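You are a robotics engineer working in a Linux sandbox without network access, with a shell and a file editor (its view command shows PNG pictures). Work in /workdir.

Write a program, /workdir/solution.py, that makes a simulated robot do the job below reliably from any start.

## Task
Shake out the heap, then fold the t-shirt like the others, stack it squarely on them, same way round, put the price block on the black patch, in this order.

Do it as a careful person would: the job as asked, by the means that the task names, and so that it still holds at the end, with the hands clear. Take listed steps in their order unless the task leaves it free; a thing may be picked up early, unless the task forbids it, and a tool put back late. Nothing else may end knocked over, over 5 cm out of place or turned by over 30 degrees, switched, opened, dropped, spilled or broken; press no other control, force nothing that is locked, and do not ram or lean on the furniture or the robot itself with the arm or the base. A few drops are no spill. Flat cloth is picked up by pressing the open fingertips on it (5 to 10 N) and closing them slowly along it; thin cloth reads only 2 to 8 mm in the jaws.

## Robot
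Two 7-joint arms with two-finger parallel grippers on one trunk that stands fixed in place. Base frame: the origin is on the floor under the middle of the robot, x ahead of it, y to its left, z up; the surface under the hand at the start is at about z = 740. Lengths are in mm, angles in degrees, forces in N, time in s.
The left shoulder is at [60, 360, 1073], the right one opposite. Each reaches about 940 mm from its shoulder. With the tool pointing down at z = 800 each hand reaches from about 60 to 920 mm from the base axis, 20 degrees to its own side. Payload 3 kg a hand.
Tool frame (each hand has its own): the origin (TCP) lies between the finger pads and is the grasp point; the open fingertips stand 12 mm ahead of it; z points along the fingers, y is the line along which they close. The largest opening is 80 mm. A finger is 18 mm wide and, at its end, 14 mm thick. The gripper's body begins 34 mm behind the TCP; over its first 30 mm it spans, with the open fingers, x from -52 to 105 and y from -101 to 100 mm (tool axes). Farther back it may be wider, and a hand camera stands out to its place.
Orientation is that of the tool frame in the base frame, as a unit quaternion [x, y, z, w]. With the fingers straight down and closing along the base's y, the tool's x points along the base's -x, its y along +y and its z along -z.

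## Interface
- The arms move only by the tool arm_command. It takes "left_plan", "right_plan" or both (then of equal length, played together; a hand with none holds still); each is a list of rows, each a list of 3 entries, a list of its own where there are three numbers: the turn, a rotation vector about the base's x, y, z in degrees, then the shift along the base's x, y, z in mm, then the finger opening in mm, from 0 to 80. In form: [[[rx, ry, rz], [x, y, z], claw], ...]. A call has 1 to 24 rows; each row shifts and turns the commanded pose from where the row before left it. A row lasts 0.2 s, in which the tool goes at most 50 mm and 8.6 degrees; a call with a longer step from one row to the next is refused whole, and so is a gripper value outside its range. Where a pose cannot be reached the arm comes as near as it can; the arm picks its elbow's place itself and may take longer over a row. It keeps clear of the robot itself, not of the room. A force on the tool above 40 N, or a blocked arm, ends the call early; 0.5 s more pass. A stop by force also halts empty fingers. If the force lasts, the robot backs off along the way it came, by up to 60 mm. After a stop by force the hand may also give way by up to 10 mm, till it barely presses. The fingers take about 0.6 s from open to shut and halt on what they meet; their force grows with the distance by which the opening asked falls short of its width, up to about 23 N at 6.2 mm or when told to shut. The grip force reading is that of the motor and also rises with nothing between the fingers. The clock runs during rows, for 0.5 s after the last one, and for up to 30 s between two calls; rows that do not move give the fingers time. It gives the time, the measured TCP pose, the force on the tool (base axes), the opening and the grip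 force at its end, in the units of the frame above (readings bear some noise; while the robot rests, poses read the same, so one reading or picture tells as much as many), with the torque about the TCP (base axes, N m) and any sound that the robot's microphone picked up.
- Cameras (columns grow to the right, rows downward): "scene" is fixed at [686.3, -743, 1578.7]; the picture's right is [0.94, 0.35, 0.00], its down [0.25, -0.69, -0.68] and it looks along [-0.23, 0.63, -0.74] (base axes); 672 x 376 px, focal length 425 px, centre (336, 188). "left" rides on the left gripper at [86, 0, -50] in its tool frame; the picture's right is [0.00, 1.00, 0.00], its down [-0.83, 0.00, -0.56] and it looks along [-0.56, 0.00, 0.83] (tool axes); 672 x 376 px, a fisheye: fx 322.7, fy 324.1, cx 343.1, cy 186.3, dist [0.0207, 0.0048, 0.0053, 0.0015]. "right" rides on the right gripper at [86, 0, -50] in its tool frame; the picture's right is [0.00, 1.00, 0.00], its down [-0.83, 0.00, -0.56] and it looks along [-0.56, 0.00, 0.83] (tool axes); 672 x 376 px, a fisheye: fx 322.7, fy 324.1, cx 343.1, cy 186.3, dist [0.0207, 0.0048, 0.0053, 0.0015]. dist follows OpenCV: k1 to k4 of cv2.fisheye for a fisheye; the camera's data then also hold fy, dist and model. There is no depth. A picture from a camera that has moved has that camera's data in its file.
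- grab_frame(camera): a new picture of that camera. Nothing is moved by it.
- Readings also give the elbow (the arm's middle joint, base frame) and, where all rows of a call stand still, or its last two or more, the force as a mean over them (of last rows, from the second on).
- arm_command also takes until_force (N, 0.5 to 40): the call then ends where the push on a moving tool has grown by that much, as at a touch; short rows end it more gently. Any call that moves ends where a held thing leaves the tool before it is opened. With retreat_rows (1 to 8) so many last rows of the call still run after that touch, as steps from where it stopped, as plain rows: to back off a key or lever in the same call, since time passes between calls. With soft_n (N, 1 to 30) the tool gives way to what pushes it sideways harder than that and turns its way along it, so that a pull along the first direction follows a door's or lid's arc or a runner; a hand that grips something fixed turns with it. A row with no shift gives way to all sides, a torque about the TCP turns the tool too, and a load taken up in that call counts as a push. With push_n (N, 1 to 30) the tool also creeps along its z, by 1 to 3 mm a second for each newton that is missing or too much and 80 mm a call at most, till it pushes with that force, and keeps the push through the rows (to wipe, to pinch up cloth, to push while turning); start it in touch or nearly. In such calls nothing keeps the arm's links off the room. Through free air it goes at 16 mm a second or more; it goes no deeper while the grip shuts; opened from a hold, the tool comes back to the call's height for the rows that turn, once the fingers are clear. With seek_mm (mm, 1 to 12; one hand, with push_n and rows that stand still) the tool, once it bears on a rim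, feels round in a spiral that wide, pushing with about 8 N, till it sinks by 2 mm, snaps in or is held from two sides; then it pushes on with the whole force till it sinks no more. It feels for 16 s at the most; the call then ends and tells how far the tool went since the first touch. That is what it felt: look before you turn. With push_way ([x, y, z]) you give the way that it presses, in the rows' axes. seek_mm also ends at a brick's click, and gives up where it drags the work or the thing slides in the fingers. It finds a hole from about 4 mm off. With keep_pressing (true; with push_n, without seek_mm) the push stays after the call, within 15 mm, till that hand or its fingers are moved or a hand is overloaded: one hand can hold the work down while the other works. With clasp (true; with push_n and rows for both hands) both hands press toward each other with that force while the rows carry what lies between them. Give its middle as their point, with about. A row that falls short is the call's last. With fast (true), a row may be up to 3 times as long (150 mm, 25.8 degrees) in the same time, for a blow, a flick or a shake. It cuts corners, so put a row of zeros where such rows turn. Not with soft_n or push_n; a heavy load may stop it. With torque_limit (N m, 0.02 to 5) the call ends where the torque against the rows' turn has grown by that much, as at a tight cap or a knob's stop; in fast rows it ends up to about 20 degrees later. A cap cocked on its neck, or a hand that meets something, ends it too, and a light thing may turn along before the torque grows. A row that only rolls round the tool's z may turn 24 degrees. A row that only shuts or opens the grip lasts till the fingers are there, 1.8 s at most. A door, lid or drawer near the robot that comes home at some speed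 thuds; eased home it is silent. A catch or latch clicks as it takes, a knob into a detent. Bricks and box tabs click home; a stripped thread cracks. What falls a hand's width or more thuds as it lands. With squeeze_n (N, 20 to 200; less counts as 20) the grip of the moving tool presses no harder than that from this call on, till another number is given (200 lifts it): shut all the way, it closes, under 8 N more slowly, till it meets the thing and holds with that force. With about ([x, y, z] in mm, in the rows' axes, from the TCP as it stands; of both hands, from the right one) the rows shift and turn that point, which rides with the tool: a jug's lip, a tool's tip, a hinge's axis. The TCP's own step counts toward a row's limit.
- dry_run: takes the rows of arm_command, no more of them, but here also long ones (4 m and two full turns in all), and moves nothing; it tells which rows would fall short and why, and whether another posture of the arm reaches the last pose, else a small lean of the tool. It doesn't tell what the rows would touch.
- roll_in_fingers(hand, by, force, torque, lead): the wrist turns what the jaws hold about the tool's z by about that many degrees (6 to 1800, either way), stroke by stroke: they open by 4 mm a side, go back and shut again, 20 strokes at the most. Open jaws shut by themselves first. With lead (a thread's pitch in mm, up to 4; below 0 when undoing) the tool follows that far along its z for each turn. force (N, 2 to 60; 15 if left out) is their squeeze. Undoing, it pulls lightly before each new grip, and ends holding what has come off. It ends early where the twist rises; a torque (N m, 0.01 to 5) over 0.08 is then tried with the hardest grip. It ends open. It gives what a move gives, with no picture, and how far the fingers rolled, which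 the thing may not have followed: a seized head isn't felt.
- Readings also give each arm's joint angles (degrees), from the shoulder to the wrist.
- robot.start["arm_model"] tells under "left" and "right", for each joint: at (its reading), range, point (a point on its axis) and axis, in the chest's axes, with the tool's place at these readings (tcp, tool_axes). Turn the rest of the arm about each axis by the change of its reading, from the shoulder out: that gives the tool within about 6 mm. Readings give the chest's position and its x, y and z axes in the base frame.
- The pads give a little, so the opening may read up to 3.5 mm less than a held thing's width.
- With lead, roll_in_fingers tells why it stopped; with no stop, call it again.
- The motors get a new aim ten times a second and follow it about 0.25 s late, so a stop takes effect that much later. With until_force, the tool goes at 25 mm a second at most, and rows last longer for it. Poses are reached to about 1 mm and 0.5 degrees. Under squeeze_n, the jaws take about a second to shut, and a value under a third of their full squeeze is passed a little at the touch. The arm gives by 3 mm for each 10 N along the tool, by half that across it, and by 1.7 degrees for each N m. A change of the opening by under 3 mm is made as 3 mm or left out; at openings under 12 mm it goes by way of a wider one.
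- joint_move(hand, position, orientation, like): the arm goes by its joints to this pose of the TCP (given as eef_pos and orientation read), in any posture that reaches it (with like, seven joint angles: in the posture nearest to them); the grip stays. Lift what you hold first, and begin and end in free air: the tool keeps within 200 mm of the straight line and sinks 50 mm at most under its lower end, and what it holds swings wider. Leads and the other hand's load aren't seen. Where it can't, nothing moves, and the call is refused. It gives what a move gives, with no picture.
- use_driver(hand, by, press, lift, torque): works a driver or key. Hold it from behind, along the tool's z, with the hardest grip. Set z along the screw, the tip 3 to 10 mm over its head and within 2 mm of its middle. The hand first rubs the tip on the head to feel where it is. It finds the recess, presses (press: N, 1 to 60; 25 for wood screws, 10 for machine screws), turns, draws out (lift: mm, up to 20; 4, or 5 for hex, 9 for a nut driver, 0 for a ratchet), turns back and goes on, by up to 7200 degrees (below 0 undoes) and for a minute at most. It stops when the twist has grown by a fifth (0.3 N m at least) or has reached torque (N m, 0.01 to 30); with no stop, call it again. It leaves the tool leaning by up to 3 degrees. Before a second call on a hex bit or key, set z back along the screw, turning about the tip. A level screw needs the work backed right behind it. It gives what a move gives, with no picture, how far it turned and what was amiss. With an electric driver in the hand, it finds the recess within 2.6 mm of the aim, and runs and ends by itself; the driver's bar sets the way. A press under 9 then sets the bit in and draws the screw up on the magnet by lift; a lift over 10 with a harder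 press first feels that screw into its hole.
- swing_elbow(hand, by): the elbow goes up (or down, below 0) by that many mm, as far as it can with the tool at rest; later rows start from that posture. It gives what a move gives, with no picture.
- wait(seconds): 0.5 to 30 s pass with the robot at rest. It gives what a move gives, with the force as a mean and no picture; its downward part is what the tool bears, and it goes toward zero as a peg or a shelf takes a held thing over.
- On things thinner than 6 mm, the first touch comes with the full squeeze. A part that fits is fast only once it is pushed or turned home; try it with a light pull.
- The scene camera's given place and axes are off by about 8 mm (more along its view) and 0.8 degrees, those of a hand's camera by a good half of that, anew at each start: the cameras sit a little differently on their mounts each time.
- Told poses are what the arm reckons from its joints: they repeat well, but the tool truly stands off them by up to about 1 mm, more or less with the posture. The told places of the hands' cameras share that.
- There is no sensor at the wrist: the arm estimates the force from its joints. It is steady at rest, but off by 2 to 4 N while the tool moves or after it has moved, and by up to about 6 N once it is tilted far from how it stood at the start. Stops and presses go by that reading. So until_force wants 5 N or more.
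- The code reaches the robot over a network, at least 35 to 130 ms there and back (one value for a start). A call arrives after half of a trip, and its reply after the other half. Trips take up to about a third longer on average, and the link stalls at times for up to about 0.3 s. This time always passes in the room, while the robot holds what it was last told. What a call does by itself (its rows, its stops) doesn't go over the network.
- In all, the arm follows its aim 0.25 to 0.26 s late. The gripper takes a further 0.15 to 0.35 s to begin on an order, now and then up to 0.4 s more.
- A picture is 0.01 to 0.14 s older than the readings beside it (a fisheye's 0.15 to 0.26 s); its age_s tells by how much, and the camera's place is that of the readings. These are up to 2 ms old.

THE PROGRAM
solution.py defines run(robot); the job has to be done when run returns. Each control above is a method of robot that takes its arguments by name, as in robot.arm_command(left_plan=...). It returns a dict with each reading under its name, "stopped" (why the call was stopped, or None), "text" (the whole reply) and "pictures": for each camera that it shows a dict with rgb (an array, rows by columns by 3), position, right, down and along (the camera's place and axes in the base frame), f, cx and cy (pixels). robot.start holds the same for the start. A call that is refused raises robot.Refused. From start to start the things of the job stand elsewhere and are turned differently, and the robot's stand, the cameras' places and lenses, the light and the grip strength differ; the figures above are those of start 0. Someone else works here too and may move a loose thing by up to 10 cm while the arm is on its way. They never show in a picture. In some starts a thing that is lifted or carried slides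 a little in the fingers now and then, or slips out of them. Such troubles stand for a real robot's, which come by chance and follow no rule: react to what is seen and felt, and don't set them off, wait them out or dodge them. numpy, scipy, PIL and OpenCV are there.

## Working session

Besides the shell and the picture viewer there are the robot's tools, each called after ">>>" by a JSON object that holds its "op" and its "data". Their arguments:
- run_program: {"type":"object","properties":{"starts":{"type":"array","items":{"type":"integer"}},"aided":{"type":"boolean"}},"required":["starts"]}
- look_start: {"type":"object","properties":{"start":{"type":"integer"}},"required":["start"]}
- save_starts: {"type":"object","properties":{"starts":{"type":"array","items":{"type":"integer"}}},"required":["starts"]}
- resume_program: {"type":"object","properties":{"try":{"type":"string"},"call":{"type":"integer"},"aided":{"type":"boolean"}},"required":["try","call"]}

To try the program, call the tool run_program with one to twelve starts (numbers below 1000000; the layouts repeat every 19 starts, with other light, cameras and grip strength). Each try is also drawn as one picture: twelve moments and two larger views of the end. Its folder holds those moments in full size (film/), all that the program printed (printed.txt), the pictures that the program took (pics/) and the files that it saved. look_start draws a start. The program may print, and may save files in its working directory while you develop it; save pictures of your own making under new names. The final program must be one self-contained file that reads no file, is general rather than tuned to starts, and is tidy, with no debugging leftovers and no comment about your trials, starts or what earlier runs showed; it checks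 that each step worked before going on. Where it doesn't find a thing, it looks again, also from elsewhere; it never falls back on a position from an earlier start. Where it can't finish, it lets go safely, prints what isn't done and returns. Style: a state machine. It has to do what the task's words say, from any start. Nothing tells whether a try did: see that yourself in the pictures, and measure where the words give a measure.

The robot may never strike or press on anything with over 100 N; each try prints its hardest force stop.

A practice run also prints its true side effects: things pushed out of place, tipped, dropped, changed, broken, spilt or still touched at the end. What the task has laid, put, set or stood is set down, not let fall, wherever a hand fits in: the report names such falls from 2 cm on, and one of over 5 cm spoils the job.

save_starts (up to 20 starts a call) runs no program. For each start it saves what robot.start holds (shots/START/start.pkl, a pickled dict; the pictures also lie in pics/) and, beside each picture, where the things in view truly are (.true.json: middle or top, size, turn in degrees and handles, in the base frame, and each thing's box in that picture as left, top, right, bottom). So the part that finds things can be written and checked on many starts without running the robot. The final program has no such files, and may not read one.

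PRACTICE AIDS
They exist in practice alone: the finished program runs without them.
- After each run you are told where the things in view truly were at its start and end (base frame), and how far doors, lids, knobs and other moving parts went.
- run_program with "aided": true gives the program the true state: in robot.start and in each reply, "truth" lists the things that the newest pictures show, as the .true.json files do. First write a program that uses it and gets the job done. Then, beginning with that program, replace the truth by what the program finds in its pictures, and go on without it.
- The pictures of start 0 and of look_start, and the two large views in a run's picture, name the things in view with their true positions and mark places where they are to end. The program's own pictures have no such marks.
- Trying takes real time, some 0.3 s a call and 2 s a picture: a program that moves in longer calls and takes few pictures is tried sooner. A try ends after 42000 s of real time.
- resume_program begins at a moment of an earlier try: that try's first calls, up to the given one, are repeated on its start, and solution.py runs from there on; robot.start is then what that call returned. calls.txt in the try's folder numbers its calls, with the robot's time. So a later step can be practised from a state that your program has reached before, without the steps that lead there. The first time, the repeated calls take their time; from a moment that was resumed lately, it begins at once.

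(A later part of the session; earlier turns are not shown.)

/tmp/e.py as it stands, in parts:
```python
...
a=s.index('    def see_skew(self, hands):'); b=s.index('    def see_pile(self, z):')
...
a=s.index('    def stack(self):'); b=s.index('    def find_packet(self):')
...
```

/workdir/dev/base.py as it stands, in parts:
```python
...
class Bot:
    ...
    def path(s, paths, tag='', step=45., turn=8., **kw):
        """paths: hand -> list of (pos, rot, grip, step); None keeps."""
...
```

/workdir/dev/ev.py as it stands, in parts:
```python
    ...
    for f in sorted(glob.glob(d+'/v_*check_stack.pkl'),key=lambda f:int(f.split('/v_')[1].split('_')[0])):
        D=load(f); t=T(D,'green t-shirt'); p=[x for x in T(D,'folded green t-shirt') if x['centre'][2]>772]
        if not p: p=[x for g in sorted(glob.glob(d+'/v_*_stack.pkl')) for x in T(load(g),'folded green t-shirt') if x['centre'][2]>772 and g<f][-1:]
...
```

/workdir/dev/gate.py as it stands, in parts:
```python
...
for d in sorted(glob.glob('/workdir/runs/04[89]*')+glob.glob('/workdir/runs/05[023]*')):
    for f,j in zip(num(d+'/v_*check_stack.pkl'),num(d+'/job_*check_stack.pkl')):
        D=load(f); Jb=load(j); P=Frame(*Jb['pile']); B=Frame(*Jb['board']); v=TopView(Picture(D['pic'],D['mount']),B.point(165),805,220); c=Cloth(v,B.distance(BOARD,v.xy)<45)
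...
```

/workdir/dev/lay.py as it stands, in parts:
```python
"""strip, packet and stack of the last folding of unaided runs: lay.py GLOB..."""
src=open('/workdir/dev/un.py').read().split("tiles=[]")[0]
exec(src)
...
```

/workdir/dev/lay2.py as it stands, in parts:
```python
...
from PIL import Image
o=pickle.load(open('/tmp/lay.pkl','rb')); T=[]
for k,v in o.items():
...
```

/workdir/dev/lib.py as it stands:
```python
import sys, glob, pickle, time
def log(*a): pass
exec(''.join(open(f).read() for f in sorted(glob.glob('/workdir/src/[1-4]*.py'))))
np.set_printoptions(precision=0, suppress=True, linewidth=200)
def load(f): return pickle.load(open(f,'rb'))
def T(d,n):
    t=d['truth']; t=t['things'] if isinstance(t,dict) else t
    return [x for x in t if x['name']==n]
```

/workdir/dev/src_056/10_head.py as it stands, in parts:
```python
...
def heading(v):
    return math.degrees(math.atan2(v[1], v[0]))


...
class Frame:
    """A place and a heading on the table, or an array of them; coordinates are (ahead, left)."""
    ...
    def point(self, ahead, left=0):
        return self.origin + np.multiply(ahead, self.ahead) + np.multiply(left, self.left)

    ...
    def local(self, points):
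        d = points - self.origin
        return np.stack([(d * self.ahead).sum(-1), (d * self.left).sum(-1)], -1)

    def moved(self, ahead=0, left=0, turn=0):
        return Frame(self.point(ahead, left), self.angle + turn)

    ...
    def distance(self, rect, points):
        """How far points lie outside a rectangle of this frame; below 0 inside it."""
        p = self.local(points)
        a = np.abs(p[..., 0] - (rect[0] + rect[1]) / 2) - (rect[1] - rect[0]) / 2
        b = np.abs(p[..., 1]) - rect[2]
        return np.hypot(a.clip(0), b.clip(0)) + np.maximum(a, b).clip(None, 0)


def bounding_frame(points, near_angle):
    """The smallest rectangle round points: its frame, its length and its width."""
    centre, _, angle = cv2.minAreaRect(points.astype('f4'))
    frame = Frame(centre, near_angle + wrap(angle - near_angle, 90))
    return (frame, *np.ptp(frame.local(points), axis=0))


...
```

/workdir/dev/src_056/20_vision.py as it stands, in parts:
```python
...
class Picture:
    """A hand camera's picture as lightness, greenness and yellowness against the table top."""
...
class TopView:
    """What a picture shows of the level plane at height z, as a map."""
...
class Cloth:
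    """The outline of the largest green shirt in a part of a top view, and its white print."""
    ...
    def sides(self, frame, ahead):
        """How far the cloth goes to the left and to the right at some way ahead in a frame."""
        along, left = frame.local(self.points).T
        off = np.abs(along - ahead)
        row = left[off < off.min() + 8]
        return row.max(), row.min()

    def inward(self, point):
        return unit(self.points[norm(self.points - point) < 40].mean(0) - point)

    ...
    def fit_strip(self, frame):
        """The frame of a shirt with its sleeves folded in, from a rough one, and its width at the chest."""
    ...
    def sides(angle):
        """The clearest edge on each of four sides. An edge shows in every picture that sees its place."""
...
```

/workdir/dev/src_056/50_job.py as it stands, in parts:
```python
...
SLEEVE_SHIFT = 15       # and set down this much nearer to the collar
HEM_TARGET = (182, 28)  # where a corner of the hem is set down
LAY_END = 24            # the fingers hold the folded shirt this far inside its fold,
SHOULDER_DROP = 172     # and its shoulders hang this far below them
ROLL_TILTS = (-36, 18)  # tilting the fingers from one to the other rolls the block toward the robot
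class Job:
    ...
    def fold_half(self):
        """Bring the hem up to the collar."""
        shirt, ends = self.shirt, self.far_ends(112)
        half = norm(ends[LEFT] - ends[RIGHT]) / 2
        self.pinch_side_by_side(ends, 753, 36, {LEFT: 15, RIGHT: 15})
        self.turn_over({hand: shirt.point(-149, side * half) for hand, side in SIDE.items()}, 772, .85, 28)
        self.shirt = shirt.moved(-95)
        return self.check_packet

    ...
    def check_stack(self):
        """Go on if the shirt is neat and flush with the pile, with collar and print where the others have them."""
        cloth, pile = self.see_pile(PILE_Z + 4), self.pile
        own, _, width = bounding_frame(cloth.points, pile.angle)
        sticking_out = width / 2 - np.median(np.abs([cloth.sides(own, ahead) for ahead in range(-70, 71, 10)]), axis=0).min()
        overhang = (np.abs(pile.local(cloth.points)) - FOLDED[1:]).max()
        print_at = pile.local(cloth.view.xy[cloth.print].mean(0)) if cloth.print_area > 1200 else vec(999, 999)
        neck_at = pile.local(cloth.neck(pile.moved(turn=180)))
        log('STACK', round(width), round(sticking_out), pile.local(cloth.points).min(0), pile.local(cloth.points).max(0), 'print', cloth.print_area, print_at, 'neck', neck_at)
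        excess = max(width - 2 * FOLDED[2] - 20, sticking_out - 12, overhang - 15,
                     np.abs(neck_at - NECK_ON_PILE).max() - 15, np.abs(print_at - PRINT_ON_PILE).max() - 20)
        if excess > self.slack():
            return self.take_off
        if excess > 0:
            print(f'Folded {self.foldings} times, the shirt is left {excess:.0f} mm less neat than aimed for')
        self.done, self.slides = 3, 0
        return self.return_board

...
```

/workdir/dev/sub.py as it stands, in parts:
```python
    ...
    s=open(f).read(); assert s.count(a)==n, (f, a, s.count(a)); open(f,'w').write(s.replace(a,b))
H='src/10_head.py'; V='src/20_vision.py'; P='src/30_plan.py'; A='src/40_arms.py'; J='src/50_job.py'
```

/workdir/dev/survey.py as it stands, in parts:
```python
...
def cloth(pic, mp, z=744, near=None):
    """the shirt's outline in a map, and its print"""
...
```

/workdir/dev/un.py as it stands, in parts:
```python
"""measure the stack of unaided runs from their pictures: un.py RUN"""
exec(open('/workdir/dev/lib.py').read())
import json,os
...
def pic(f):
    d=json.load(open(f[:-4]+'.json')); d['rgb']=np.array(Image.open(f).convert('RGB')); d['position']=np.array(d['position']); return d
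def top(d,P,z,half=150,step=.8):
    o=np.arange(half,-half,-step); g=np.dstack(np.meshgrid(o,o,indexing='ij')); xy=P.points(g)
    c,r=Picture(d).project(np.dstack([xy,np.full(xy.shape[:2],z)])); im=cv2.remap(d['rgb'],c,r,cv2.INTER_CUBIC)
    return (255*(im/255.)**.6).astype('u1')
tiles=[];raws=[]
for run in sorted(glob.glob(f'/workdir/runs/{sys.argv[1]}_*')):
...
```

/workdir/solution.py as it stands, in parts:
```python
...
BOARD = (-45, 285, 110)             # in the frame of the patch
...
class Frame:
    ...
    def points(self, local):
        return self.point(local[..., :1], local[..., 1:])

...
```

View /tmp/lay.png

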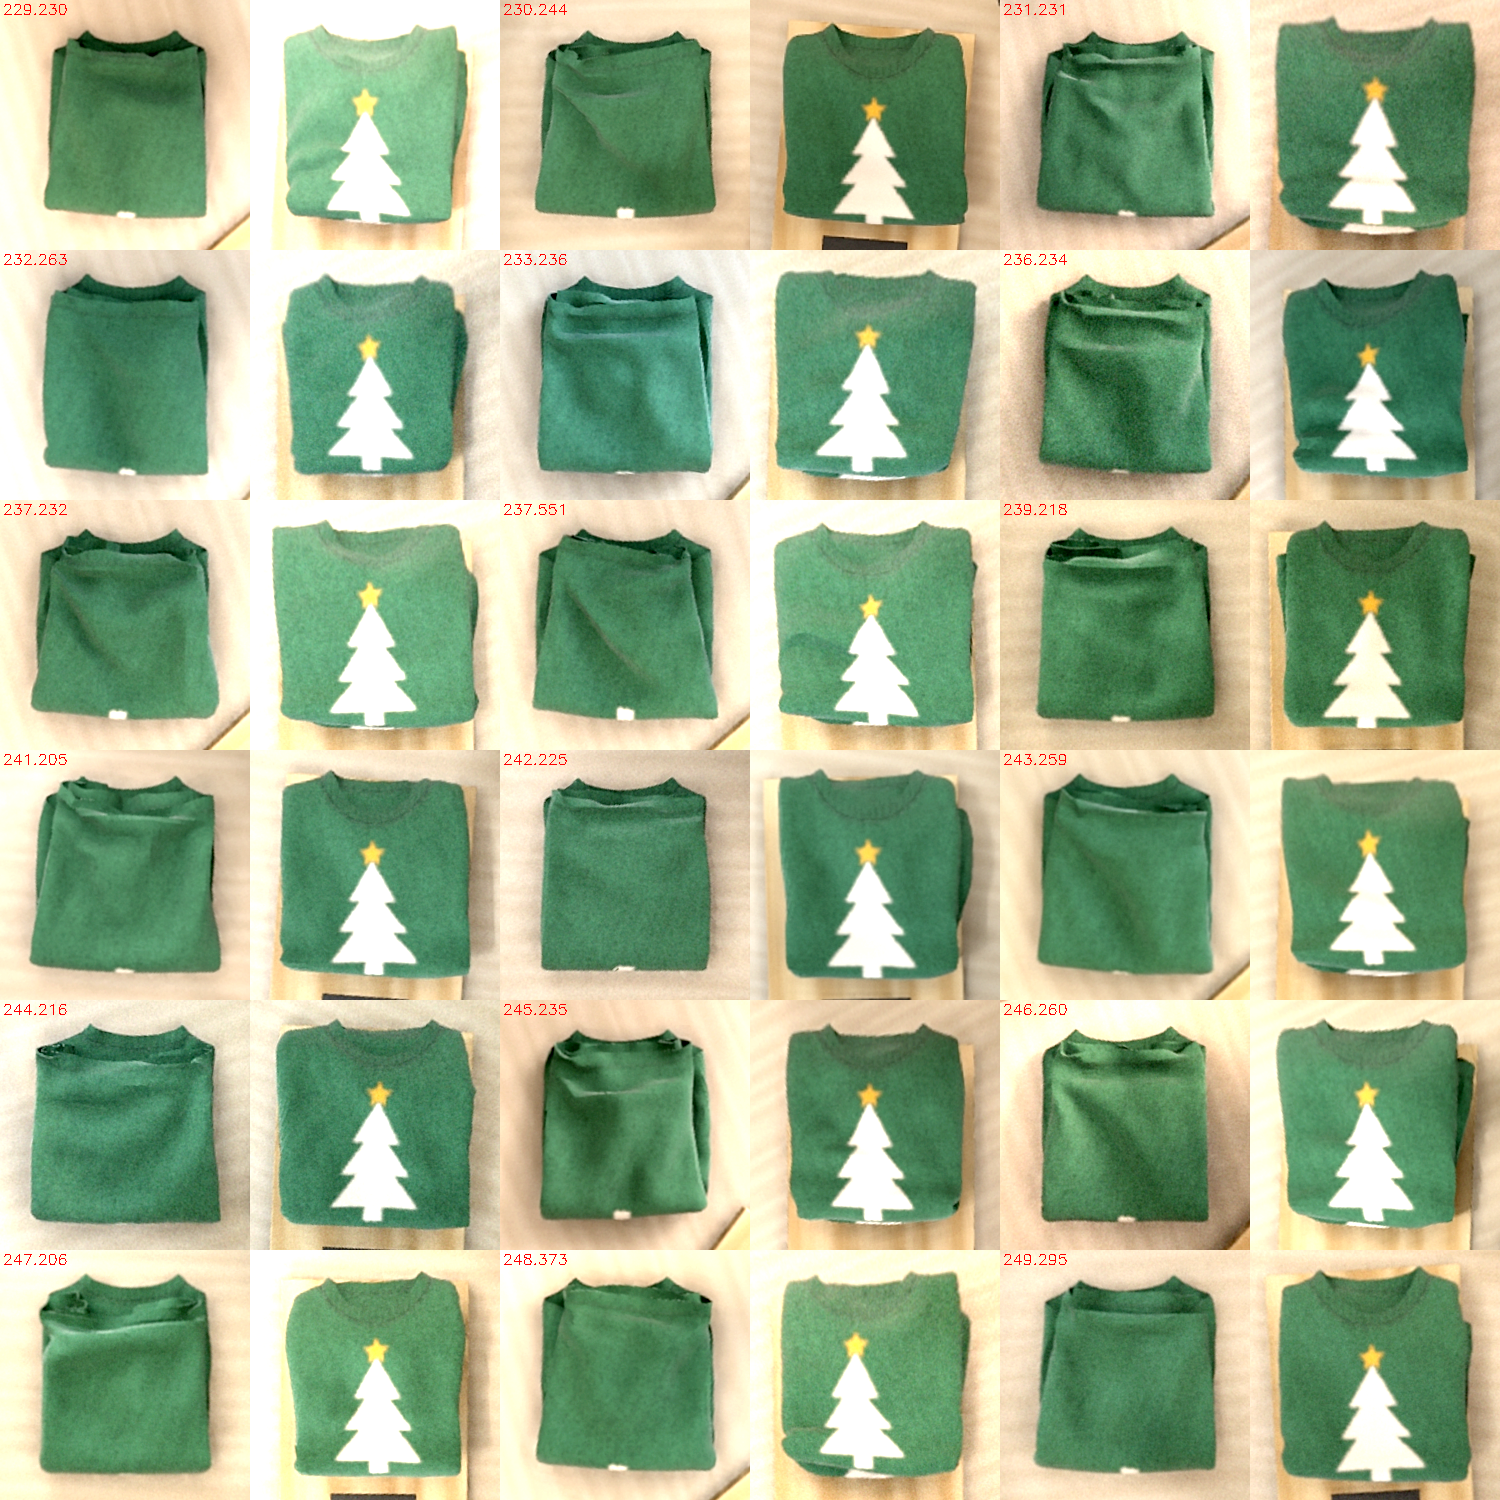

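```bash
cd /workdir && for r in runs/*; do n=${r#runs/}; echo "${n%%_*} $(grep -h -E '^HEM_TARGET|^HEM_|far_ends\([0-9]+\)' $r/solution.py | sed 's/#.*//; s/.*far_ends/far_ends/' | tr -s ' \n' ' ')"; done | uniq -c | tail -42; cat dev/hook.py; cat dev/full.py; cat /tmp/stop.py; cat dev/res.sh; cat dev/resn.py
```

```text
      1 016 
      1 017 
      1 018 
      1 019 
      3 020 
      1 021 
      1 022 
     10 023 
      9 024 
      1 025 
      1 026 
      4 027 
      1 028 
      1 029 
      1 030 
      4 031 
      3 032 
      1 033 
      8 034 
      1 035 
      1 036 
      3 037 HEM_TARGET = (173, 46) HEM_COMB = 18 
      1 038 HEM_TARGET = (173, 46) HEM_COMB = 18 
     12 039 HEM_TARGET = (173, 43) HEM_COMB = 18 
      1 040 HEM_TARGET = (173, 43) HEM_COMB = 18 
      1 041 HEM_TARGET = (173, 43) HEM_COMB = 18 
      1 042 HEM_TARGET = (173, 43) HEM_COMB = 18 
      1 043 HEM_TARGET = (173, 43) HEM_COMB = 18 
     12 044 HEM_TARGET = (173, 43) HEM_COMB = 18 
     12 045 HEM_TARGET = (183, 50) HEM_COMB = 18 
      1 046 HEM_TARGET = (183, 50) HEM_COMB = 18 
     12 047 HEM_TARGET = (183, 30) HEM_COMB = 18 
     12 048 HEM_TARGET = (182, 28) HEM_COMB = 18 
     12 049 HEM_TARGET = (182, 28) HEM_COMB = 18 far_ends(112) far_ends(150) 
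     12 050 HEM_TARGET = (182, 28) HEM_COMB = 18 far_ends(112) far_ends(150) 
      7 051 HEM_TARGET = (182, 28) HEM_COMB = 18 far_ends(112) far_ends(150) 
     12 052 HEM_TARGET = (182, 28) HEM_COMB = 18 far_ends(112) far_ends(150) 
     12 053 HEM_TARGET = (182, 28) HEM_COMB = 18 far_ends(112) far_ends(150) 
     12 054 HEM_TARGET = (182, 28) far_ends(150) far_ends(112) 
     12 055 HEM_TARGET = (182, 28) far_ends(150) far_ends(112) 
     12 056 HEM_TARGET = (182, 28) far_ends(150) far_ends(112) 
     10 057 HEM_TARGET = (182, 28) far_ends(150) far_ends(112) 

# ======== dev hook
import pickle, time, traceback, inspect
np.set_printoptions(precision=0, suppress=True, linewidth=200)
_FILE = inspect.currentframe().f_code.co_filename; _LOG = open('log.txt', 'w'); _T0 = time.time()
def log(*a): print(*a, file=_LOG, flush=True)
def _truth(r, name='green t-shirt'):
    t = r.get('truth') or []; t = t['things'] if isinstance(t, dict) else t
    return [x for x in t if x['name'] == name]
class Spy:
    def __init__(s, robot): s.r = robot; s.start = robot.start; s.Refused = robot.Refused; s.k = 0; s.n = 0
    def where(s): return '/'.join(f.function for f in inspect.stack(0)[2:11][::-1] if f.filename == _FILE and f.function not in ('g', 'go', 'run', 'call', 'main', 'picture', '<module>', '<listcomp>', '<lambda>', 'attempt', '_checked_go'))
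    def __getattr__(s, name):
        def call(**kw):
            s.k += 1
            try: r = getattr(s.r, name)(**kw)
            except s.Refused as e: log(f'#{s.k} >> REFUSED', name, s.where(), str(e)[:300]); raise
            if name == 'dry_run':
                if 'every row' not in r['text']: log(f'#{s.k} DRY', s.where(), r['text'][:400])
            elif name == 'grab_frame':
                s.n += 1; c = kw['camera']; tag = f'{s.n:02d}_' + s.where().split('/')[0]
                pickle.dump({'pic': r['pictures'][c], 'truth': r.get('truth'), 'mount': Spy.job.arms.mount_errors.get(c, np.zeros(6))}, open(f'v_{tag}.pkl', 'wb'))
                t = _truth(r); log(f'#{s.k} pic {tag} {c}', *([t[0]['top_z'], t[0]['lies_open'], np.array(t[0]['own_corners'] + [t[0]['neck']]).astype(int).tolist()] if t else []))
            else:
                log(f"#{s.k} [{time.time()-_T0:.0f}s {r['time_s']:.0f}] {s.where()}", *[f"|{h[0]} {np.round(r[h+'_eef_pos']).astype(int).tolist()} Fz{r[h+'_contact_force'][2]} w{r[h+'_width']} q{np.round(r[h+'_joint angles']).astype(int).tolist()} Ey{r[h+'_elbow'][1]:.0f}".replace(', ', ',') for h in HANDS if h + '_plan' in kw or name != 'arm_command'])
                for line in r['text'].split('\n'):
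                    if line.strip() and not line.startswith(('left_', 'right_', 'chest', 'time_s', 'left joints', 'right joints', 'truth', 'stops so far')): log('      >>', line[:300])
            return r
        return call
def run(robot):
    try: main(Spy(robot))
    except Exception as e: log(traceback.format_exc()); print('CRASH', repr(e)[:150])

_KEYS = 'board work shirt pile'.split()
def _save(job, name):
    d = {k: getattr(job, k) for k in _KEYS}; d.update(home=job.layout.home, block=job.layout.block)
    d = {k: (v.origin, v.angle) if isinstance(v, Frame) else v for k, v in d.items()}
    d.update(edges=job.layout.edges, yaws={h: job.arms.aim[h].yaw for h in HANDS}, done=job.done, mount=job.arms.mount_errors, calibrated=job.calibrated)
    pickle.dump(d, open(name, 'wb'))
STOP = globals().get('STOP') or ''
def _wrap(name):
    f = getattr(Job, name)
    def g(self):
        log(f'== {name} (after call {self.arms.robot.k})')
        if self.layout and name.startswith(('check', 'fetch', 'stack', 'return', 'place')): _save(self, f'job_{self.arms.robot.k:03d}_{name}.pkl')
        if name in STOP.split(): return None
        try:
            nxt = f(self)
            return self.take_off if name == 'check_stack' and globals().get('FORCE') and not self.visits[self.take_off] else nxt
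        except Trouble as t: log('TROUBLE', t); raise
    g.__name__ = name; setattr(Job, name, g)
for _n in 'survey check_spread calibrate draw_out shake_out check_sides fold_corner fold_sleeve check_strip fold_half check_packet fetch_board stack find_packet check_stack take_off tuck_in return_board place_block right_block check_block'.split():
    if hasattr(Job, _n): _wrap(_n)
_go = Arms.go
def _checked_go(self, **kw):
    lay = Spy.job.layout
    if lay:
        worst = min([lay.headroom(wrist_of(aim[h].position, aim[h].lean)) for _, aim in self.steps for h in HANDS] or [0])
        if worst < -5: log('SHELF', round(worst))
    return _go(self, **kw)
Arms.go = _checked_go
def main(robot):
    job = Spy.job = Job(robot); R = globals().get('RESUME')
    if 'RESUMES' in globals():
        best = min(RESUMES, key=lambda r: math.dist(r[0], robot.start['right_eef_pos'])); R = best[1:3]; log('FROM', best[3])
    if 'variant' in globals(): variant(robot)
    if R:
        d = pickle.loads(bytes.fromhex(R[1])); F = lambda k: d[k] and Frame(*d[k])
        job.board, job.work, job.shirt, job.pile = F('board'), F('work'), F('shirt'), F('pile'); job.layout = Layout(d['edges'], F('home'), F('block')); job.done = d.get('done', 0); job.arms.mount_errors = d.get('mount', job.arms.mount_errors); job.calibrated = d.get('calibrated', True)
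        job.arms.aim = {h: Pose(yaw=d['yaws'][h], opening=max(30, min(80, robot.start[h + '_width']))) for h in HANDS}; job.arms.take(robot.start); job.cloth = True
    job.run(getattr(job, R[0] if R else 'survey'))

#!/bin/bash
# dev/res.sh RUN_DIR CALL STATE [extra.py...] : build a solution that resumes
cd /workdir; d=$1; c=$(printf %03d $2); s=$3; shift 3
python3 -c "print('RESUME=(%r,%r)'%('$s',open('runs/$d/job_${c}_$s.pkl','rb').read().hex()))" > /tmp/resume.py
dev/b.sh /tmp/resume.py "$@" dev/full.py
#!/usr/bin/env python3
"""resn.py 039_start61:stack[:index] ... -> /tmp/resume.py (picked by the right hand's position)"""
import sys,glob,re
out=[]
for a in sys.argv[1:]:
    run,state,*i=a.split(':'); f=sorted(glob.glob(f'/workdir/runs/{run}/job_[0-9][0-9][0-9]_{state}.pkl'))[int(i[0]) if i else 0]; k=int(f.split('job_')[1][:3])
    pos=None
    for l in open(f'/workdir/runs/{run}/log.txt'):
        m=re.match(r'#(\d+) .*\|r \[(-?\d+),(-?\d+),(-?\d+)\]',l)
        if m and int(m[1])<=k: pos=[int(x) for x in m.groups()[1:]]
    out.append((pos,state,open(f,'rb').read().hex(),run)); print(run,'call',k,pos)
open('/tmp/resume.py','w').write('RESUMES=%r\n'%out)
```

```bash
cd /workdir && cat > dev/lay3.py <<'E'
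"""the strip before each half fold"""
src=open('/workdir/dev/un.py').read().split("tiles=[]")[0]
exec(src)
o=pickle.load(open('/tmp/lay.pkl','rb')); T=[]
for k,v in o.items():
    fs,i=v['fs'],v['i']; K=Frame(*v['K'])
    for j in range(i-4,max(i-40,0),-1):
        d=pic(fs[j])
        if abs(d['position'][2]-1210)>12: continue
        try:
            tv=TopView(Picture(d),K.point(95),746,300); c=Cloth(tv,K.moved(95).distance((-260,260,150),tv.xy)<0)
        except Trouble: continue
        S,w=c.fit_strip(K.moved(95)); a=S.local(c.points)[:,0]
        if a.max()<120: continue
        print(k,os.path.basename(fs[j]),'chest %.0f len %.0f'%(w,a.max()),'mid',np.array(c.sides(S,20)),'100',np.array(c.sides(S,100)),'hem',np.array(c.sides(S,a.max()-25)),'w %.0f'%np.ptp(c.sides(S,a.max()-25)))
        im=top(d,S,746,220,1.3)[:,80:-80].astype('f4'); g=np.median(im[120:200,60:120,1]); im=((im/g-1)*1.8*130+130).clip(0,255).astype('u1').copy(); cv2.putText(im,k,(2,12),0,.45,(255,0,0),1); T.append(im); break
c=8
while len(T)%c: T.append(0*T[0])
Image.fromarray(np.vstack([np.hstack(T[k:k+c]) for k in range(0,len(T),c)])).save('/tmp/lay.png')
E
python3 dev/lay3.py
```

```text
200.221 149_left.png chest 176 len 185 mid [ 89. -86.] 100 [ 91. -76.] hem [ 84. -63.] w 148
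201.209 149_right.png chest 167 len 193 mid [ 82. -86.] 100 [ 80. -90.] hem [ 67. -87.] w 154
202.207 149_left.png chest 181 len 188 mid [ 90. -85.] 100 [ 88. -79.] hem [ 83. -65.] w 148
203.348 293_left.png chest 184 len 190 mid [ 92. -92.] 100 [ 91. -85.] hem [ 84. -74.] w 158
204.245 145_left.png chest 178 len 193 mid [ 90. -88.] 100 [ 87. -89.] hem [ 80. -76.] w 156
205.258 176_left.png chest 177 len 195 mid [ 88. -89.] 100 [ 82. -89.] hem [ 68. -79.] w 147
206.381 326_right.png chest 183 len 188 mid [ 92. -89.] 100 [ 95. -82.] hem [ 89. -64.] w 153
207.233 157_left.png chest 180 len 190 mid [ 92. -91.] 100 [ 91. -83.] hem [ 82. -73.] w 156
208.235 150_left.png chest 180 len 193 mid [ 93. -94.] 100 [ 89. -96.] hem [ 72. -86.] w 159
208.634 556_left.png chest 180 len 192 mid [ 92. -95.] 100 [ 84. -98.] hem [ 64. -96.] w 160
209.204 146_left.png chest 188 len 195 mid [ 96. -94.] 100 [ 98. -90.] hem [ 89. -73.] w 162
209.442 384_left.png chest 172 len 194 mid [ 88. -86.] 100 [ 85. -87.] hem [ 77. -79.] w 156
210.235 158_left.png chest 186 len 199 mid [ 94. -93.] 100 [ 91. -91.] hem [ 80. -78.] w 158
211.254 182_right.png chest 188 len 186 mid [ 93. -93.] 100 [ 91. -87.] hem [ 80. -74.] w 154
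228.205 147_left.png chest 185 len 201 mid [ 92. -92.] 100 [ 90. -92.] hem [ 79. -80.] w 158
228.681 631_left.png chest 173 len 200 mid [ 89. -87.] 100 [ 94. -85.] hem [ 86. -72.] w 158
229.230 155_left.png chest 156 len 183 mid [ 79. -79.] 100 [ 73. -78.] hem [ 61. -73.] w 133
230.244 179_right.png chest 168 len 180 mid [ 83. -85.] 100 [ 81. -87.] hem [ 71. -81.] w 152
231.231 156_left.png chest 174 len 179 mid [ 87. -86.] 100 [ 88. -75.] hem [ 81. -66.] w 147
232.263 180_left.png chest 160 len 194 mid [ 82. -80.] 100 [ 82. -78.] hem [ 77. -72.] w 150
233.236 159_left.png chest 168 len 198 mid [ 86. -83.] 100 [ 90. -76.] hem [ 88. -66.] w 154
234.205 147_right.png chest 186 len 188 mid [ 93. -91.] 100 [ 90. -86.] hem [ 77. -77.] w 154
234.533 482_right.png chest 186 len 197 mid [ 93. -91.] 100 [ 91. -81.] hem [ 84. -71.] w 154
234.819 768_left.png chest 194 len 197 mid [ 97. -91.] 100 [ 96. -80.] hem [ 89. -69.] w 158
235.205 146_right.png chest 181 len 185 mid [ 91. -89.] 100 [ 85. -85.] hem [ 76. -70.] w 146
236.234 159_left.png chest 168 len 192 mid [ 89. -84.] 100 [ 90. -78.] hem [ 88. -65.] w 153
237.232 156_left.png chest 173 len 186 mid [ 88. -86.] 100 [ 89. -83.] hem [ 81. -68.] w 149
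237.551 482_left.png chest 180 len 188 mid [ 90. -90.] 100 [ 86. -83.] hem [ 72. -68.] w 140
238.367 290_left.png chest 177 len 200 mid [ 93. -90.] 100 [ 97. -83.] hem [ 96. -69.] w 165
239.218 157_right.png chest 168 len 192 mid [ 85. -88.] 100 [ 85. -87.] hem [ 75. -79.] w 154
240.204 145_left.png chest 166 len 200 mid [ 82. -79.] 100 [ 82. -73.] hem [ 74. -59.] w 133
241.205 146_left.png chest 176 len 197 mid [ 92. -91.] 100 [ 95. -84.] hem [ 88. -73.] w 160
242.225 168_right.png chest 157 len 191 mid [ 78. -80.] 100 [ 75. -80.] hem [ 76. -77.] w 152
243.259 175_left.png chest 169 len 192 mid [ 85. -85.] 100 [ 85. -77.] hem [ 83. -65.] w 148
244.216 158_right.png chest 174 len 199 mid [ 91. -90.] 100 [ 94. -91.] hem [ 97. -81.] w 178
245.235 160_left.png chest 169 len 190 mid [ 85. -85.] 100 [ 81. -78.] hem [ 70. -73.] w 143
246.260 173_left.png chest 165 len 195 mid [ 83. -83.] 100 [ 80. -85.] hem [ 66. -84.] w 150
247.206 148_left.png chest 165 len 194 mid [ 86. -83.] 100 [ 93. -78.] hem [ 96. -69.] w 165
248.373 292_left.png chest 173 len 197 mid [ 89. -85.] 100 [ 84. -78.] hem [ 81. -70.] w 150
249.295 239_right.png chest 174 len 196 mid [ 87. -90.] 100 [ 86. -87.] hem [ 71. -77.] w 148
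```

View /tmp/lay.png

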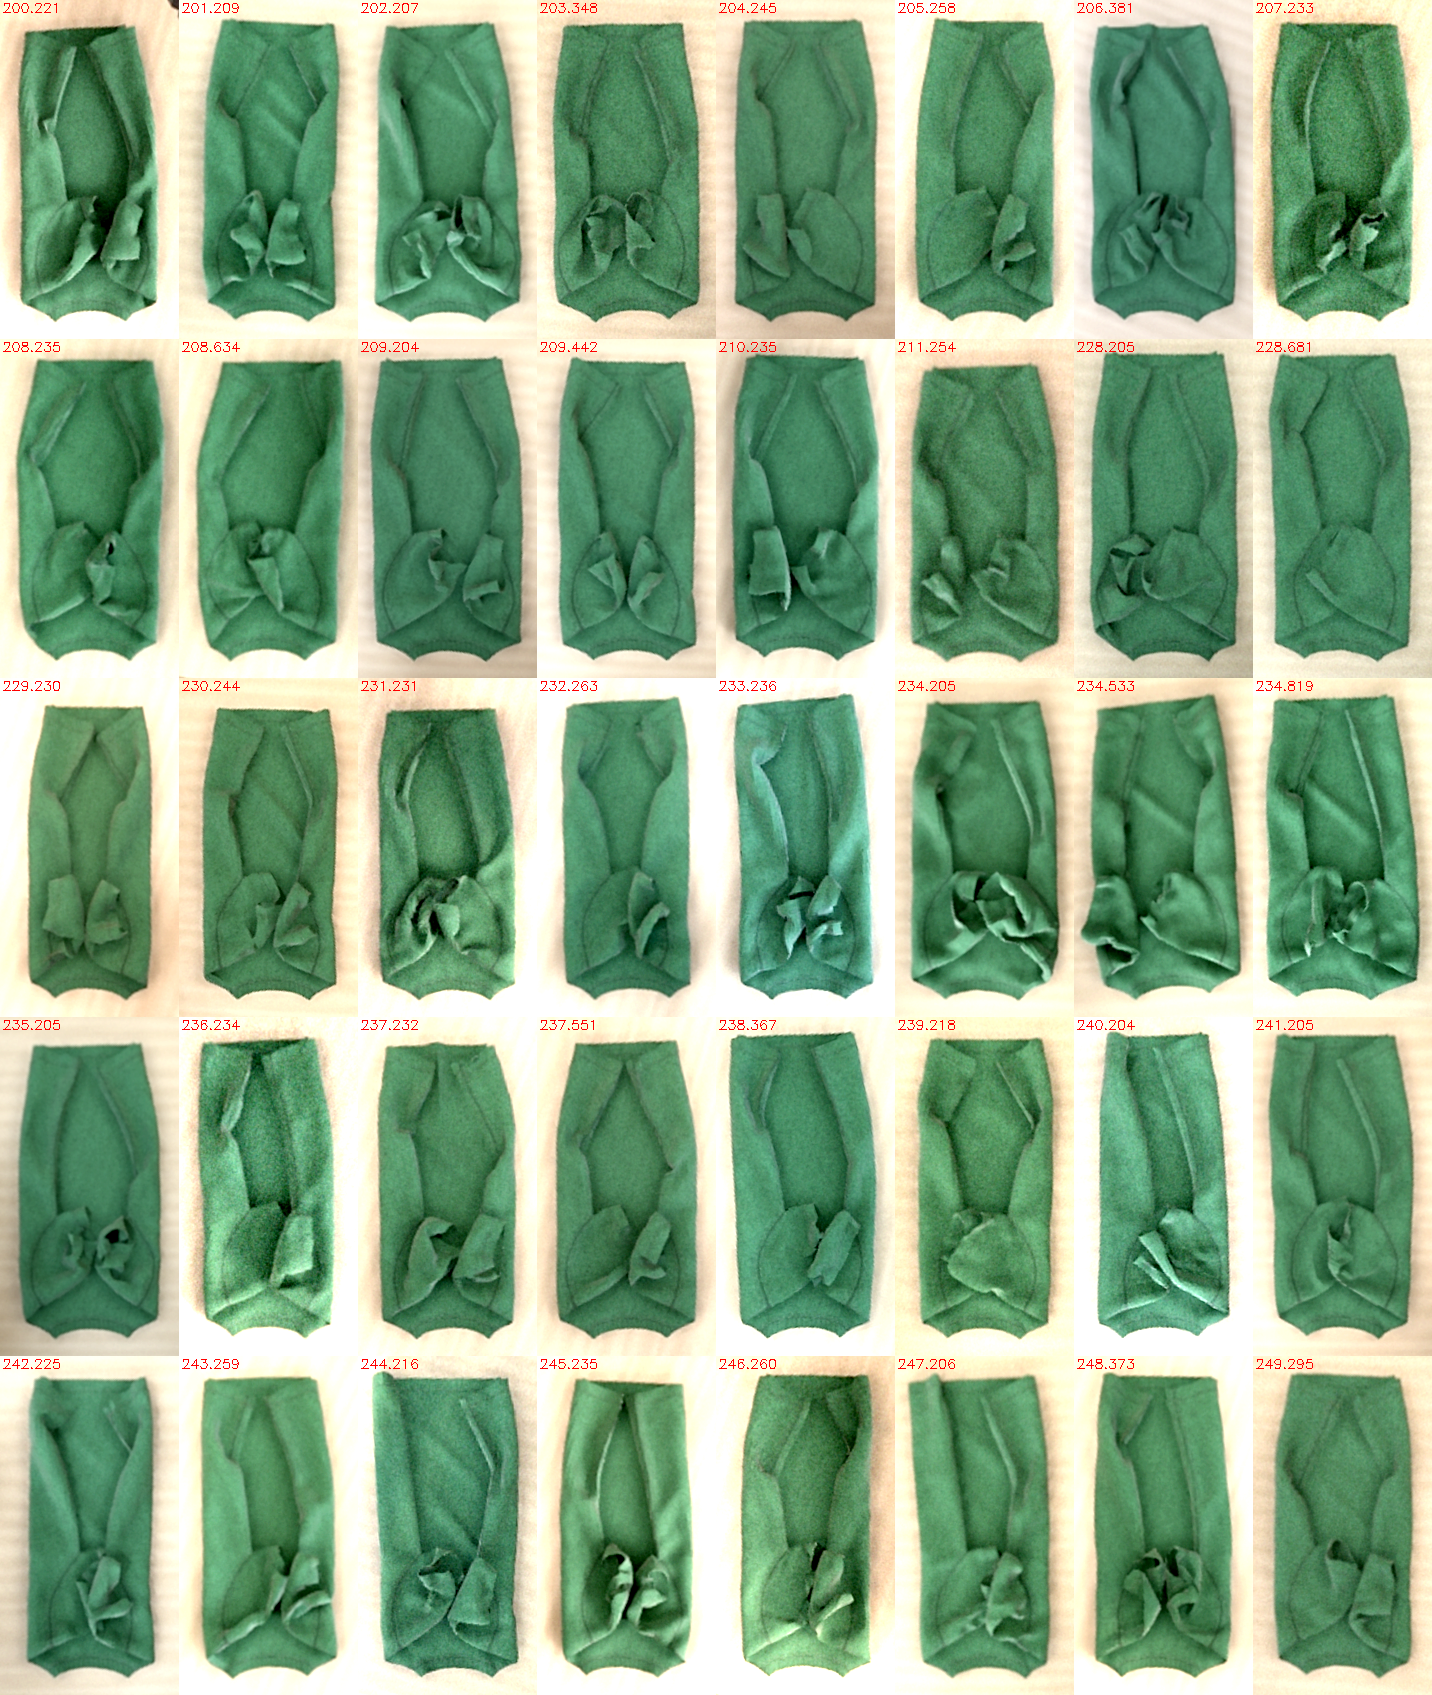

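```bash
cd /workdir && cat > dev/lay4.py <<'E'
exec(open('/workdir/dev/lib.py').read())
R=[]
for run in sorted(glob.glob('/workdir/runs/05[0-5]_*')):
    fs=sorted(glob.glob(run+'/v_*.pkl'),key=lambda f:int(f.split('/v_')[1].split('_')[0]))
    for i,f in enumerate(fs):
        if not f.endswith('check_stack.pkl'): continue
        try:
            d=load(f); t=T(d,'green t-shirt')[0]; p=max(T(d,'folded green t-shirt'),key=lambda x:x['centre'][2] if 'centre' in x else x['middle'][2])
            g=[x for x in fs[:i] if x.endswith('check_packet.pkl')]; 
            k=max(j for j in range(i) if fs[j].endswith('check_packet.pkl') and not fs[j-1].endswith('check_packet.pkl'))
            d0=load(fs[k]); t0=T(d0,'green t-shirt')[0]
            mid=lambda t:np.array(t.get('centre',t.get('middle')))[:2]
            c0=Cloth(TopView(Picture(d0['pic'],d0['mount']),mid(t0),756,140,1)); K=bounding_frame(c0.points,0)[0]
            c1=Cloth(TopView(Picture(d['pic'],d['mount']),mid(t),797,140,1)); O=bounding_frame(c1.points,heading(np.array(t['neck'][:2])-mid(t)))[0]
            def lat(F,t):
                q=np.sort(F.local(np.array(t['own_corners'])[:2,:2])[:,1]-F.local(np.array(t['neck'][:2]))[1])[::-1]; return q
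            a,b=lat(K,t0),lat(O,t); R.append([*a,*b]); print(run[-12:],'table',a,'pile',b,'change',b-a,'mean %.0f'%(b-a).mean())
        except Exception as e: print(run[-12:],repr(e)[:60]); break
R=np.array(R); np.set_printoptions(precision=1); print(len(R),R.mean(0),np.median(R,0),R.std(0)); print(R[-25:].mean(0))
E
python3 dev/lay4.py | tail -50
```

```text
050_start151 table [  8. -40.] pile [ 47. -51.] change [ 40. -11.] mean 14
052_start152 table [ 29. -28.] pile [ 52. -38.] change [ 23. -10.] mean 6
052_start153 table [  6. -31.] pile [ 57. -65.] change [ 51. -34.] mean 8
052_start154 table [ -7. -43.] pile [ 26. -49.] change [33. -6.] mean 13
052_start154 table [ 14. -44.] pile [ 38. -55.] change [ 24. -11.] mean 6
052_start155 table [ 28. -20.] pile [ 61. -63.] change [ 33. -43.] mean -5
052_start156 table [ 14. -12.] pile [ 28. -75.] change [ 14. -63.] mean -24
052_start157 table [  9. -23.] pile [ 46. -53.] change [ 37. -30.] mean 4
052_start158 table [ 36. -20.] pile [ 52. -28.] change [16. -8.] mean 4
052_start159 table [ 29. -15.] pile [ 61. -31.] change [ 32. -16.] mean 8
052_start160 table [ 22. -18.] pile [ 57. -41.] change [ 36. -24.] mean 6
052_start161 table [ -3. -54.] pile [ 30. -76.] change [ 33. -22.] mean 6
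052_start161 table [ 20. -26.] pile [ 61. -63.] change [ 41. -37.] mean 2
052_start162 table [ 17. -17.] pile [ 33. -40.] change [ 16. -23.] mean -3
052_start163 table [ 19. -33.] pile [ 65. -61.] change [ 46. -28.] mean 9
053_start164 table [ 14. -20.] pile [ 21. -58.] change [  7. -39.] mean -16
053_start165 table [22. -8.] pile [ 44. -17.] change [ 22. -10.] mean 6
053_start166 table [ 68. -36.] pile [112. -65.] change [ 44. -29.] mean 7
053_start166 table [ 16. -15.] pile [ 55. -55.] change [ 40. -40.] mean 0
053_start167 table [ 38. -60.] pile [ 39. -75.] change [  1. -16.] mean -7
053_start167 table [ -9. -56.] pile [ 21. -78.] change [ 30. -22.] mean 4
053_start168 table [ 43. -46.] pile [ 69. -55.] change [26. -9.] mean 8
053_start169 table [  8. -38.] pile [ 63. -59.] change [ 55. -22.] mean 17
053_start170 table [ 10. -29.] pile [ 34. -69.] change [ 24. -40.] mean -8
053_start170 table [ 12. -32.] pile [ 49. -40.] change [37. -8.] mean 14
053_start170 table [  7. -42.] pile [ 30. -73.] change [ 23. -32.] mean -4
053_start171 table [14.  1.] pile [ 37. -23.] change [ 23. -24.] mean -1
053_start172 table [ 19. -47.] pile [ 35. -61.] change [ 16. -14.] mean 1
053_start173 table [ 27. -21.] pile [ 54. -69.] change [ 27. -48.] mean -11
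053_start174 table [ 62. -46.] pile [  60. -101.] change [ -2. -55.] mean -29
053_start174 table [  7. -12.] pile [ 72. -38.] change [ 65. -26.] mean 19
053_start175 table [ 31. -13.] pile [ 45. -56.] change [ 14. -43.] mean -15
055_start212 table [  8. -27.] pile [ 37. -81.] change [ 29. -54.] mean -13
055_start213 table [ 25. -20.] pile [ 47. -56.] change [ 23. -37.] mean -7
055_start214 table [ 17. -18.] pile [ 41. -47.] change [ 24. -29.] mean -3
055_start214 table [ 18. -30.] pile [ 47. -82.] change [ 29. -52.] mean -12
055_start214 table [ 11. -28.] pile [ 70. -58.] change [ 59. -31.] mean 14
055_start215 table [37. -9.] pile [ 50. -60.] change [ 13. -51.] mean -19
055_start217 table [ 19. -17.] pile [ 61. -49.] change [ 42. -32.] mean 5
055_start217 table [ 18. -35.] pile [ 27. -44.] change [ 9. -8.] mean 0
055_start217 table [31. -9.] pile [ 81. -24.] change [ 50. -16.] mean 17
055_start218 table [ 22. -20.] pile [ 49. -79.] change [ 28. -60.] mean -16
055_start221 table [14. -3.] pile [ 61. -33.] change [ 47. -30.] mean 9
055_start223 table [ 15. -20.] pile [ 55. -45.] change [ 39. -25.] mean 7
055_start224 table [ 12. -20.] pile [ 52. -39.] change [ 40. -20.] mean 10
055_start225 table [ 22. -26.] pile [ 28. -47.] change [  6. -21.] mean -7
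055_start226 table [ 14. -11.] pile [ 39. -39.] change [ 25. -28.] mean -2
055_start227 table [ 18. -36.] pile [ 77. -50.] change [ 59. -14.] mean 22
66 [ 17.8 -26.   47.1 -53.7] [ 16.1 -24.3  47.6 -54.7] [13.7 13.2 16.9 17.3]
[ 19.5 -22.7  49.4 -54.6]
```

```bash
cd /workdir && diff -r src dev/src_056 && python3 - <<'E'
p='src/20_vision.py'; s=open(p).read()
old="    def inward(self, point):\n"
new='''    def bulge(self, frame):
        """How far a side of a folded shirt stands out beyond the line between any two of its points."""
        halves = np.abs([self.sides(frame, ahead) for ahead in range(-70, 81, 10)])
        stretches = (halves[first:last + 1] for last in range(len(halves)) for first in range(last))
        return max((part - np.linspace(part[0], part[-1], len(part))).max() for part in stretches)

'''+old
assert s.count(old)==1; open(p,'w').write(s.replace(old,new))
p='src/50_job.py'; s=open(p).read()
for old,new in (("sticking_out - 12, overhang - 15,","sticking_out - 12, cloth.bulge(own) - 12, overhang - 15,"),
 ("shirt.point(-149, side * half) for","shirt.moved(*HEM_AT_COLLAR).point(0, side * half) for"),
 ("LAY_END = 24 ","HEM_AT_COLLAR = (-149, 5)   # where its middle is set down by the last fold\nLAY_END = 24 ")):
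    assert s.count(old)==1,old; s=s.replace(old,new)
import re
for name in 'SLEEVE_FOLD SLEEVE_SHIFT HEM_TARGET LAY_END SHOULDER_DROP ROLL_TILTS'.split():
    s=re.sub(r'^(%s = .*?) +#'%name,lambda m:m[1].ljust(28)+'#',s,flags=re.M)
open(p,'w').write(s)
E
diff -r dev/src_056 src; cat > dev/lay5.py <<'E'
src=open('/workdir/dev/un.py').read().split("tiles=[]")[0]
exec(src)
for k,v in pickle.load(open('/tmp/lay.pkl','rb')).items():
    B,P=Frame(*v['B']),Frame(*v['P']); tv=TopView(Picture(pic(v['fs'][v['i']+2])),B.point(165),797,220); c=Cloth(tv,B.distance(BOARD,tv.xy)<45)
    own,l,w=bounding_frame(c.points,P.angle); print(k,'%.1f'%c.bulge(own),end=' | ')
E
python3 dev/lay5.py; cp solution.py dev/final_056.py; dev/b.sh final; md5sum solution.py; diff dev/final_056.py solution.py | grep -c '^>'
```

```text
diff -r dev/src_056/20_vision.py src/20_vision.py
110a111,116
>     def bulge(self, frame):
>         """How far a side of a folded shirt stands out beyond the line between any two of its points."""
>         halves = np.abs([self.sides(frame, ahead) for ahead in range(-70, 81, 10)])
>         stretches = (halves[first:last + 1] for last in range(len(halves)) for first in range(last))
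>         return max((part - np.linspace(part[0], part[-1], len(part))).max() for part in stretches)
> 
diff -r dev/src_056/50_job.py src/50_job.py
10,15c10,16
< SLEEVE_FOLD = 91        # a sleeve is turned over a line this far from the shirt's middle,
< SLEEVE_SHIFT = 15       # and set down this much nearer to the collar
< HEM_TARGET = (182, 28)  # where a corner of the hem is set down
< LAY_END = 24            # the fingers hold the folded shirt this far inside its fold,
< SHOULDER_DROP = 172     # and its shoulders hang this far below them
< ROLL_TILTS = (-36, 18)  # tilting the fingers from one to the other rolls the block toward the robot
---
> SLEEVE_FOLD = 91            # a sleeve is turned over a line this far from the shirt's middle,
> SLEEVE_SHIFT = 15           # and set down this much nearer to the collar
> HEM_TARGET = (182, 28)      # where a corner of the hem is set down
> HEM_AT_COLLAR = (-149, 5)   # where its middle is set down by the last fold
> LAY_END = 24                # the fingers hold the folded shirt this far inside its fold,
> SHOULDER_DROP = 172         # and its shoulders hang this far below them
> ROLL_TILTS = (-36, 18)      # tilting the fingers from one to the other rolls the block toward the robot
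572c573
<         self.turn_over({hand: shirt.point(-149, side * half) for hand, side in SIDE.items()}, 772, .85, 28)
---
>         self.turn_over({hand: shirt.moved(*HEM_AT_COLLAR).point(0, side * half) for hand, side in SIDE.items()}, 772, .85, 28)
644c645
<         excess = max(width - 2 * FOLDED[2] - 20, sticking_out - 12, overhang - 15,
---
>         excess = max(width - 2 * FOLDED[2] - 20, sticking_out - 12, cloth.bulge(own) - 12, overhang - 15,
200.221 4.3 | 201.209 8.8 | 202.207 3.8 | 203.348 5.5 | 204.245 9.5 | 205.258 6.8 | 206.381 3.8 | 207.233 4.9 | 208.235 6.2 | 208.634 6.2 | 209.204 4.0 | 209.442 4.7 | 210.235 4.2 | 211.254 6.3 | 228.205 8.7 | 228.681 7.5 | 229.230 9.1 | 230.244 3.8 | 231.231 3.4 | 232.263 14.3 | 233.236 4.1 | 234.205 9.5 | 234.533 13.7 | 234.819 4.0 | 235.205 7.0 | 236.234 8.6 | 237.232 12.6 | 237.551 6.0 | 238.367 5.0 | 239.218 7.4 | 240.204 6.8 | 241.205 3.6 | 242.225 15.7 | 243.259 7.6 | 244.216 7.7 | 245.235 5.4 | 246.260 17.1 | 247.206 10.9 | 248.373 9.6 | 249.295 11.3 | 83594d01edfe7398ea11d4efcce62605  solution.py
15
```

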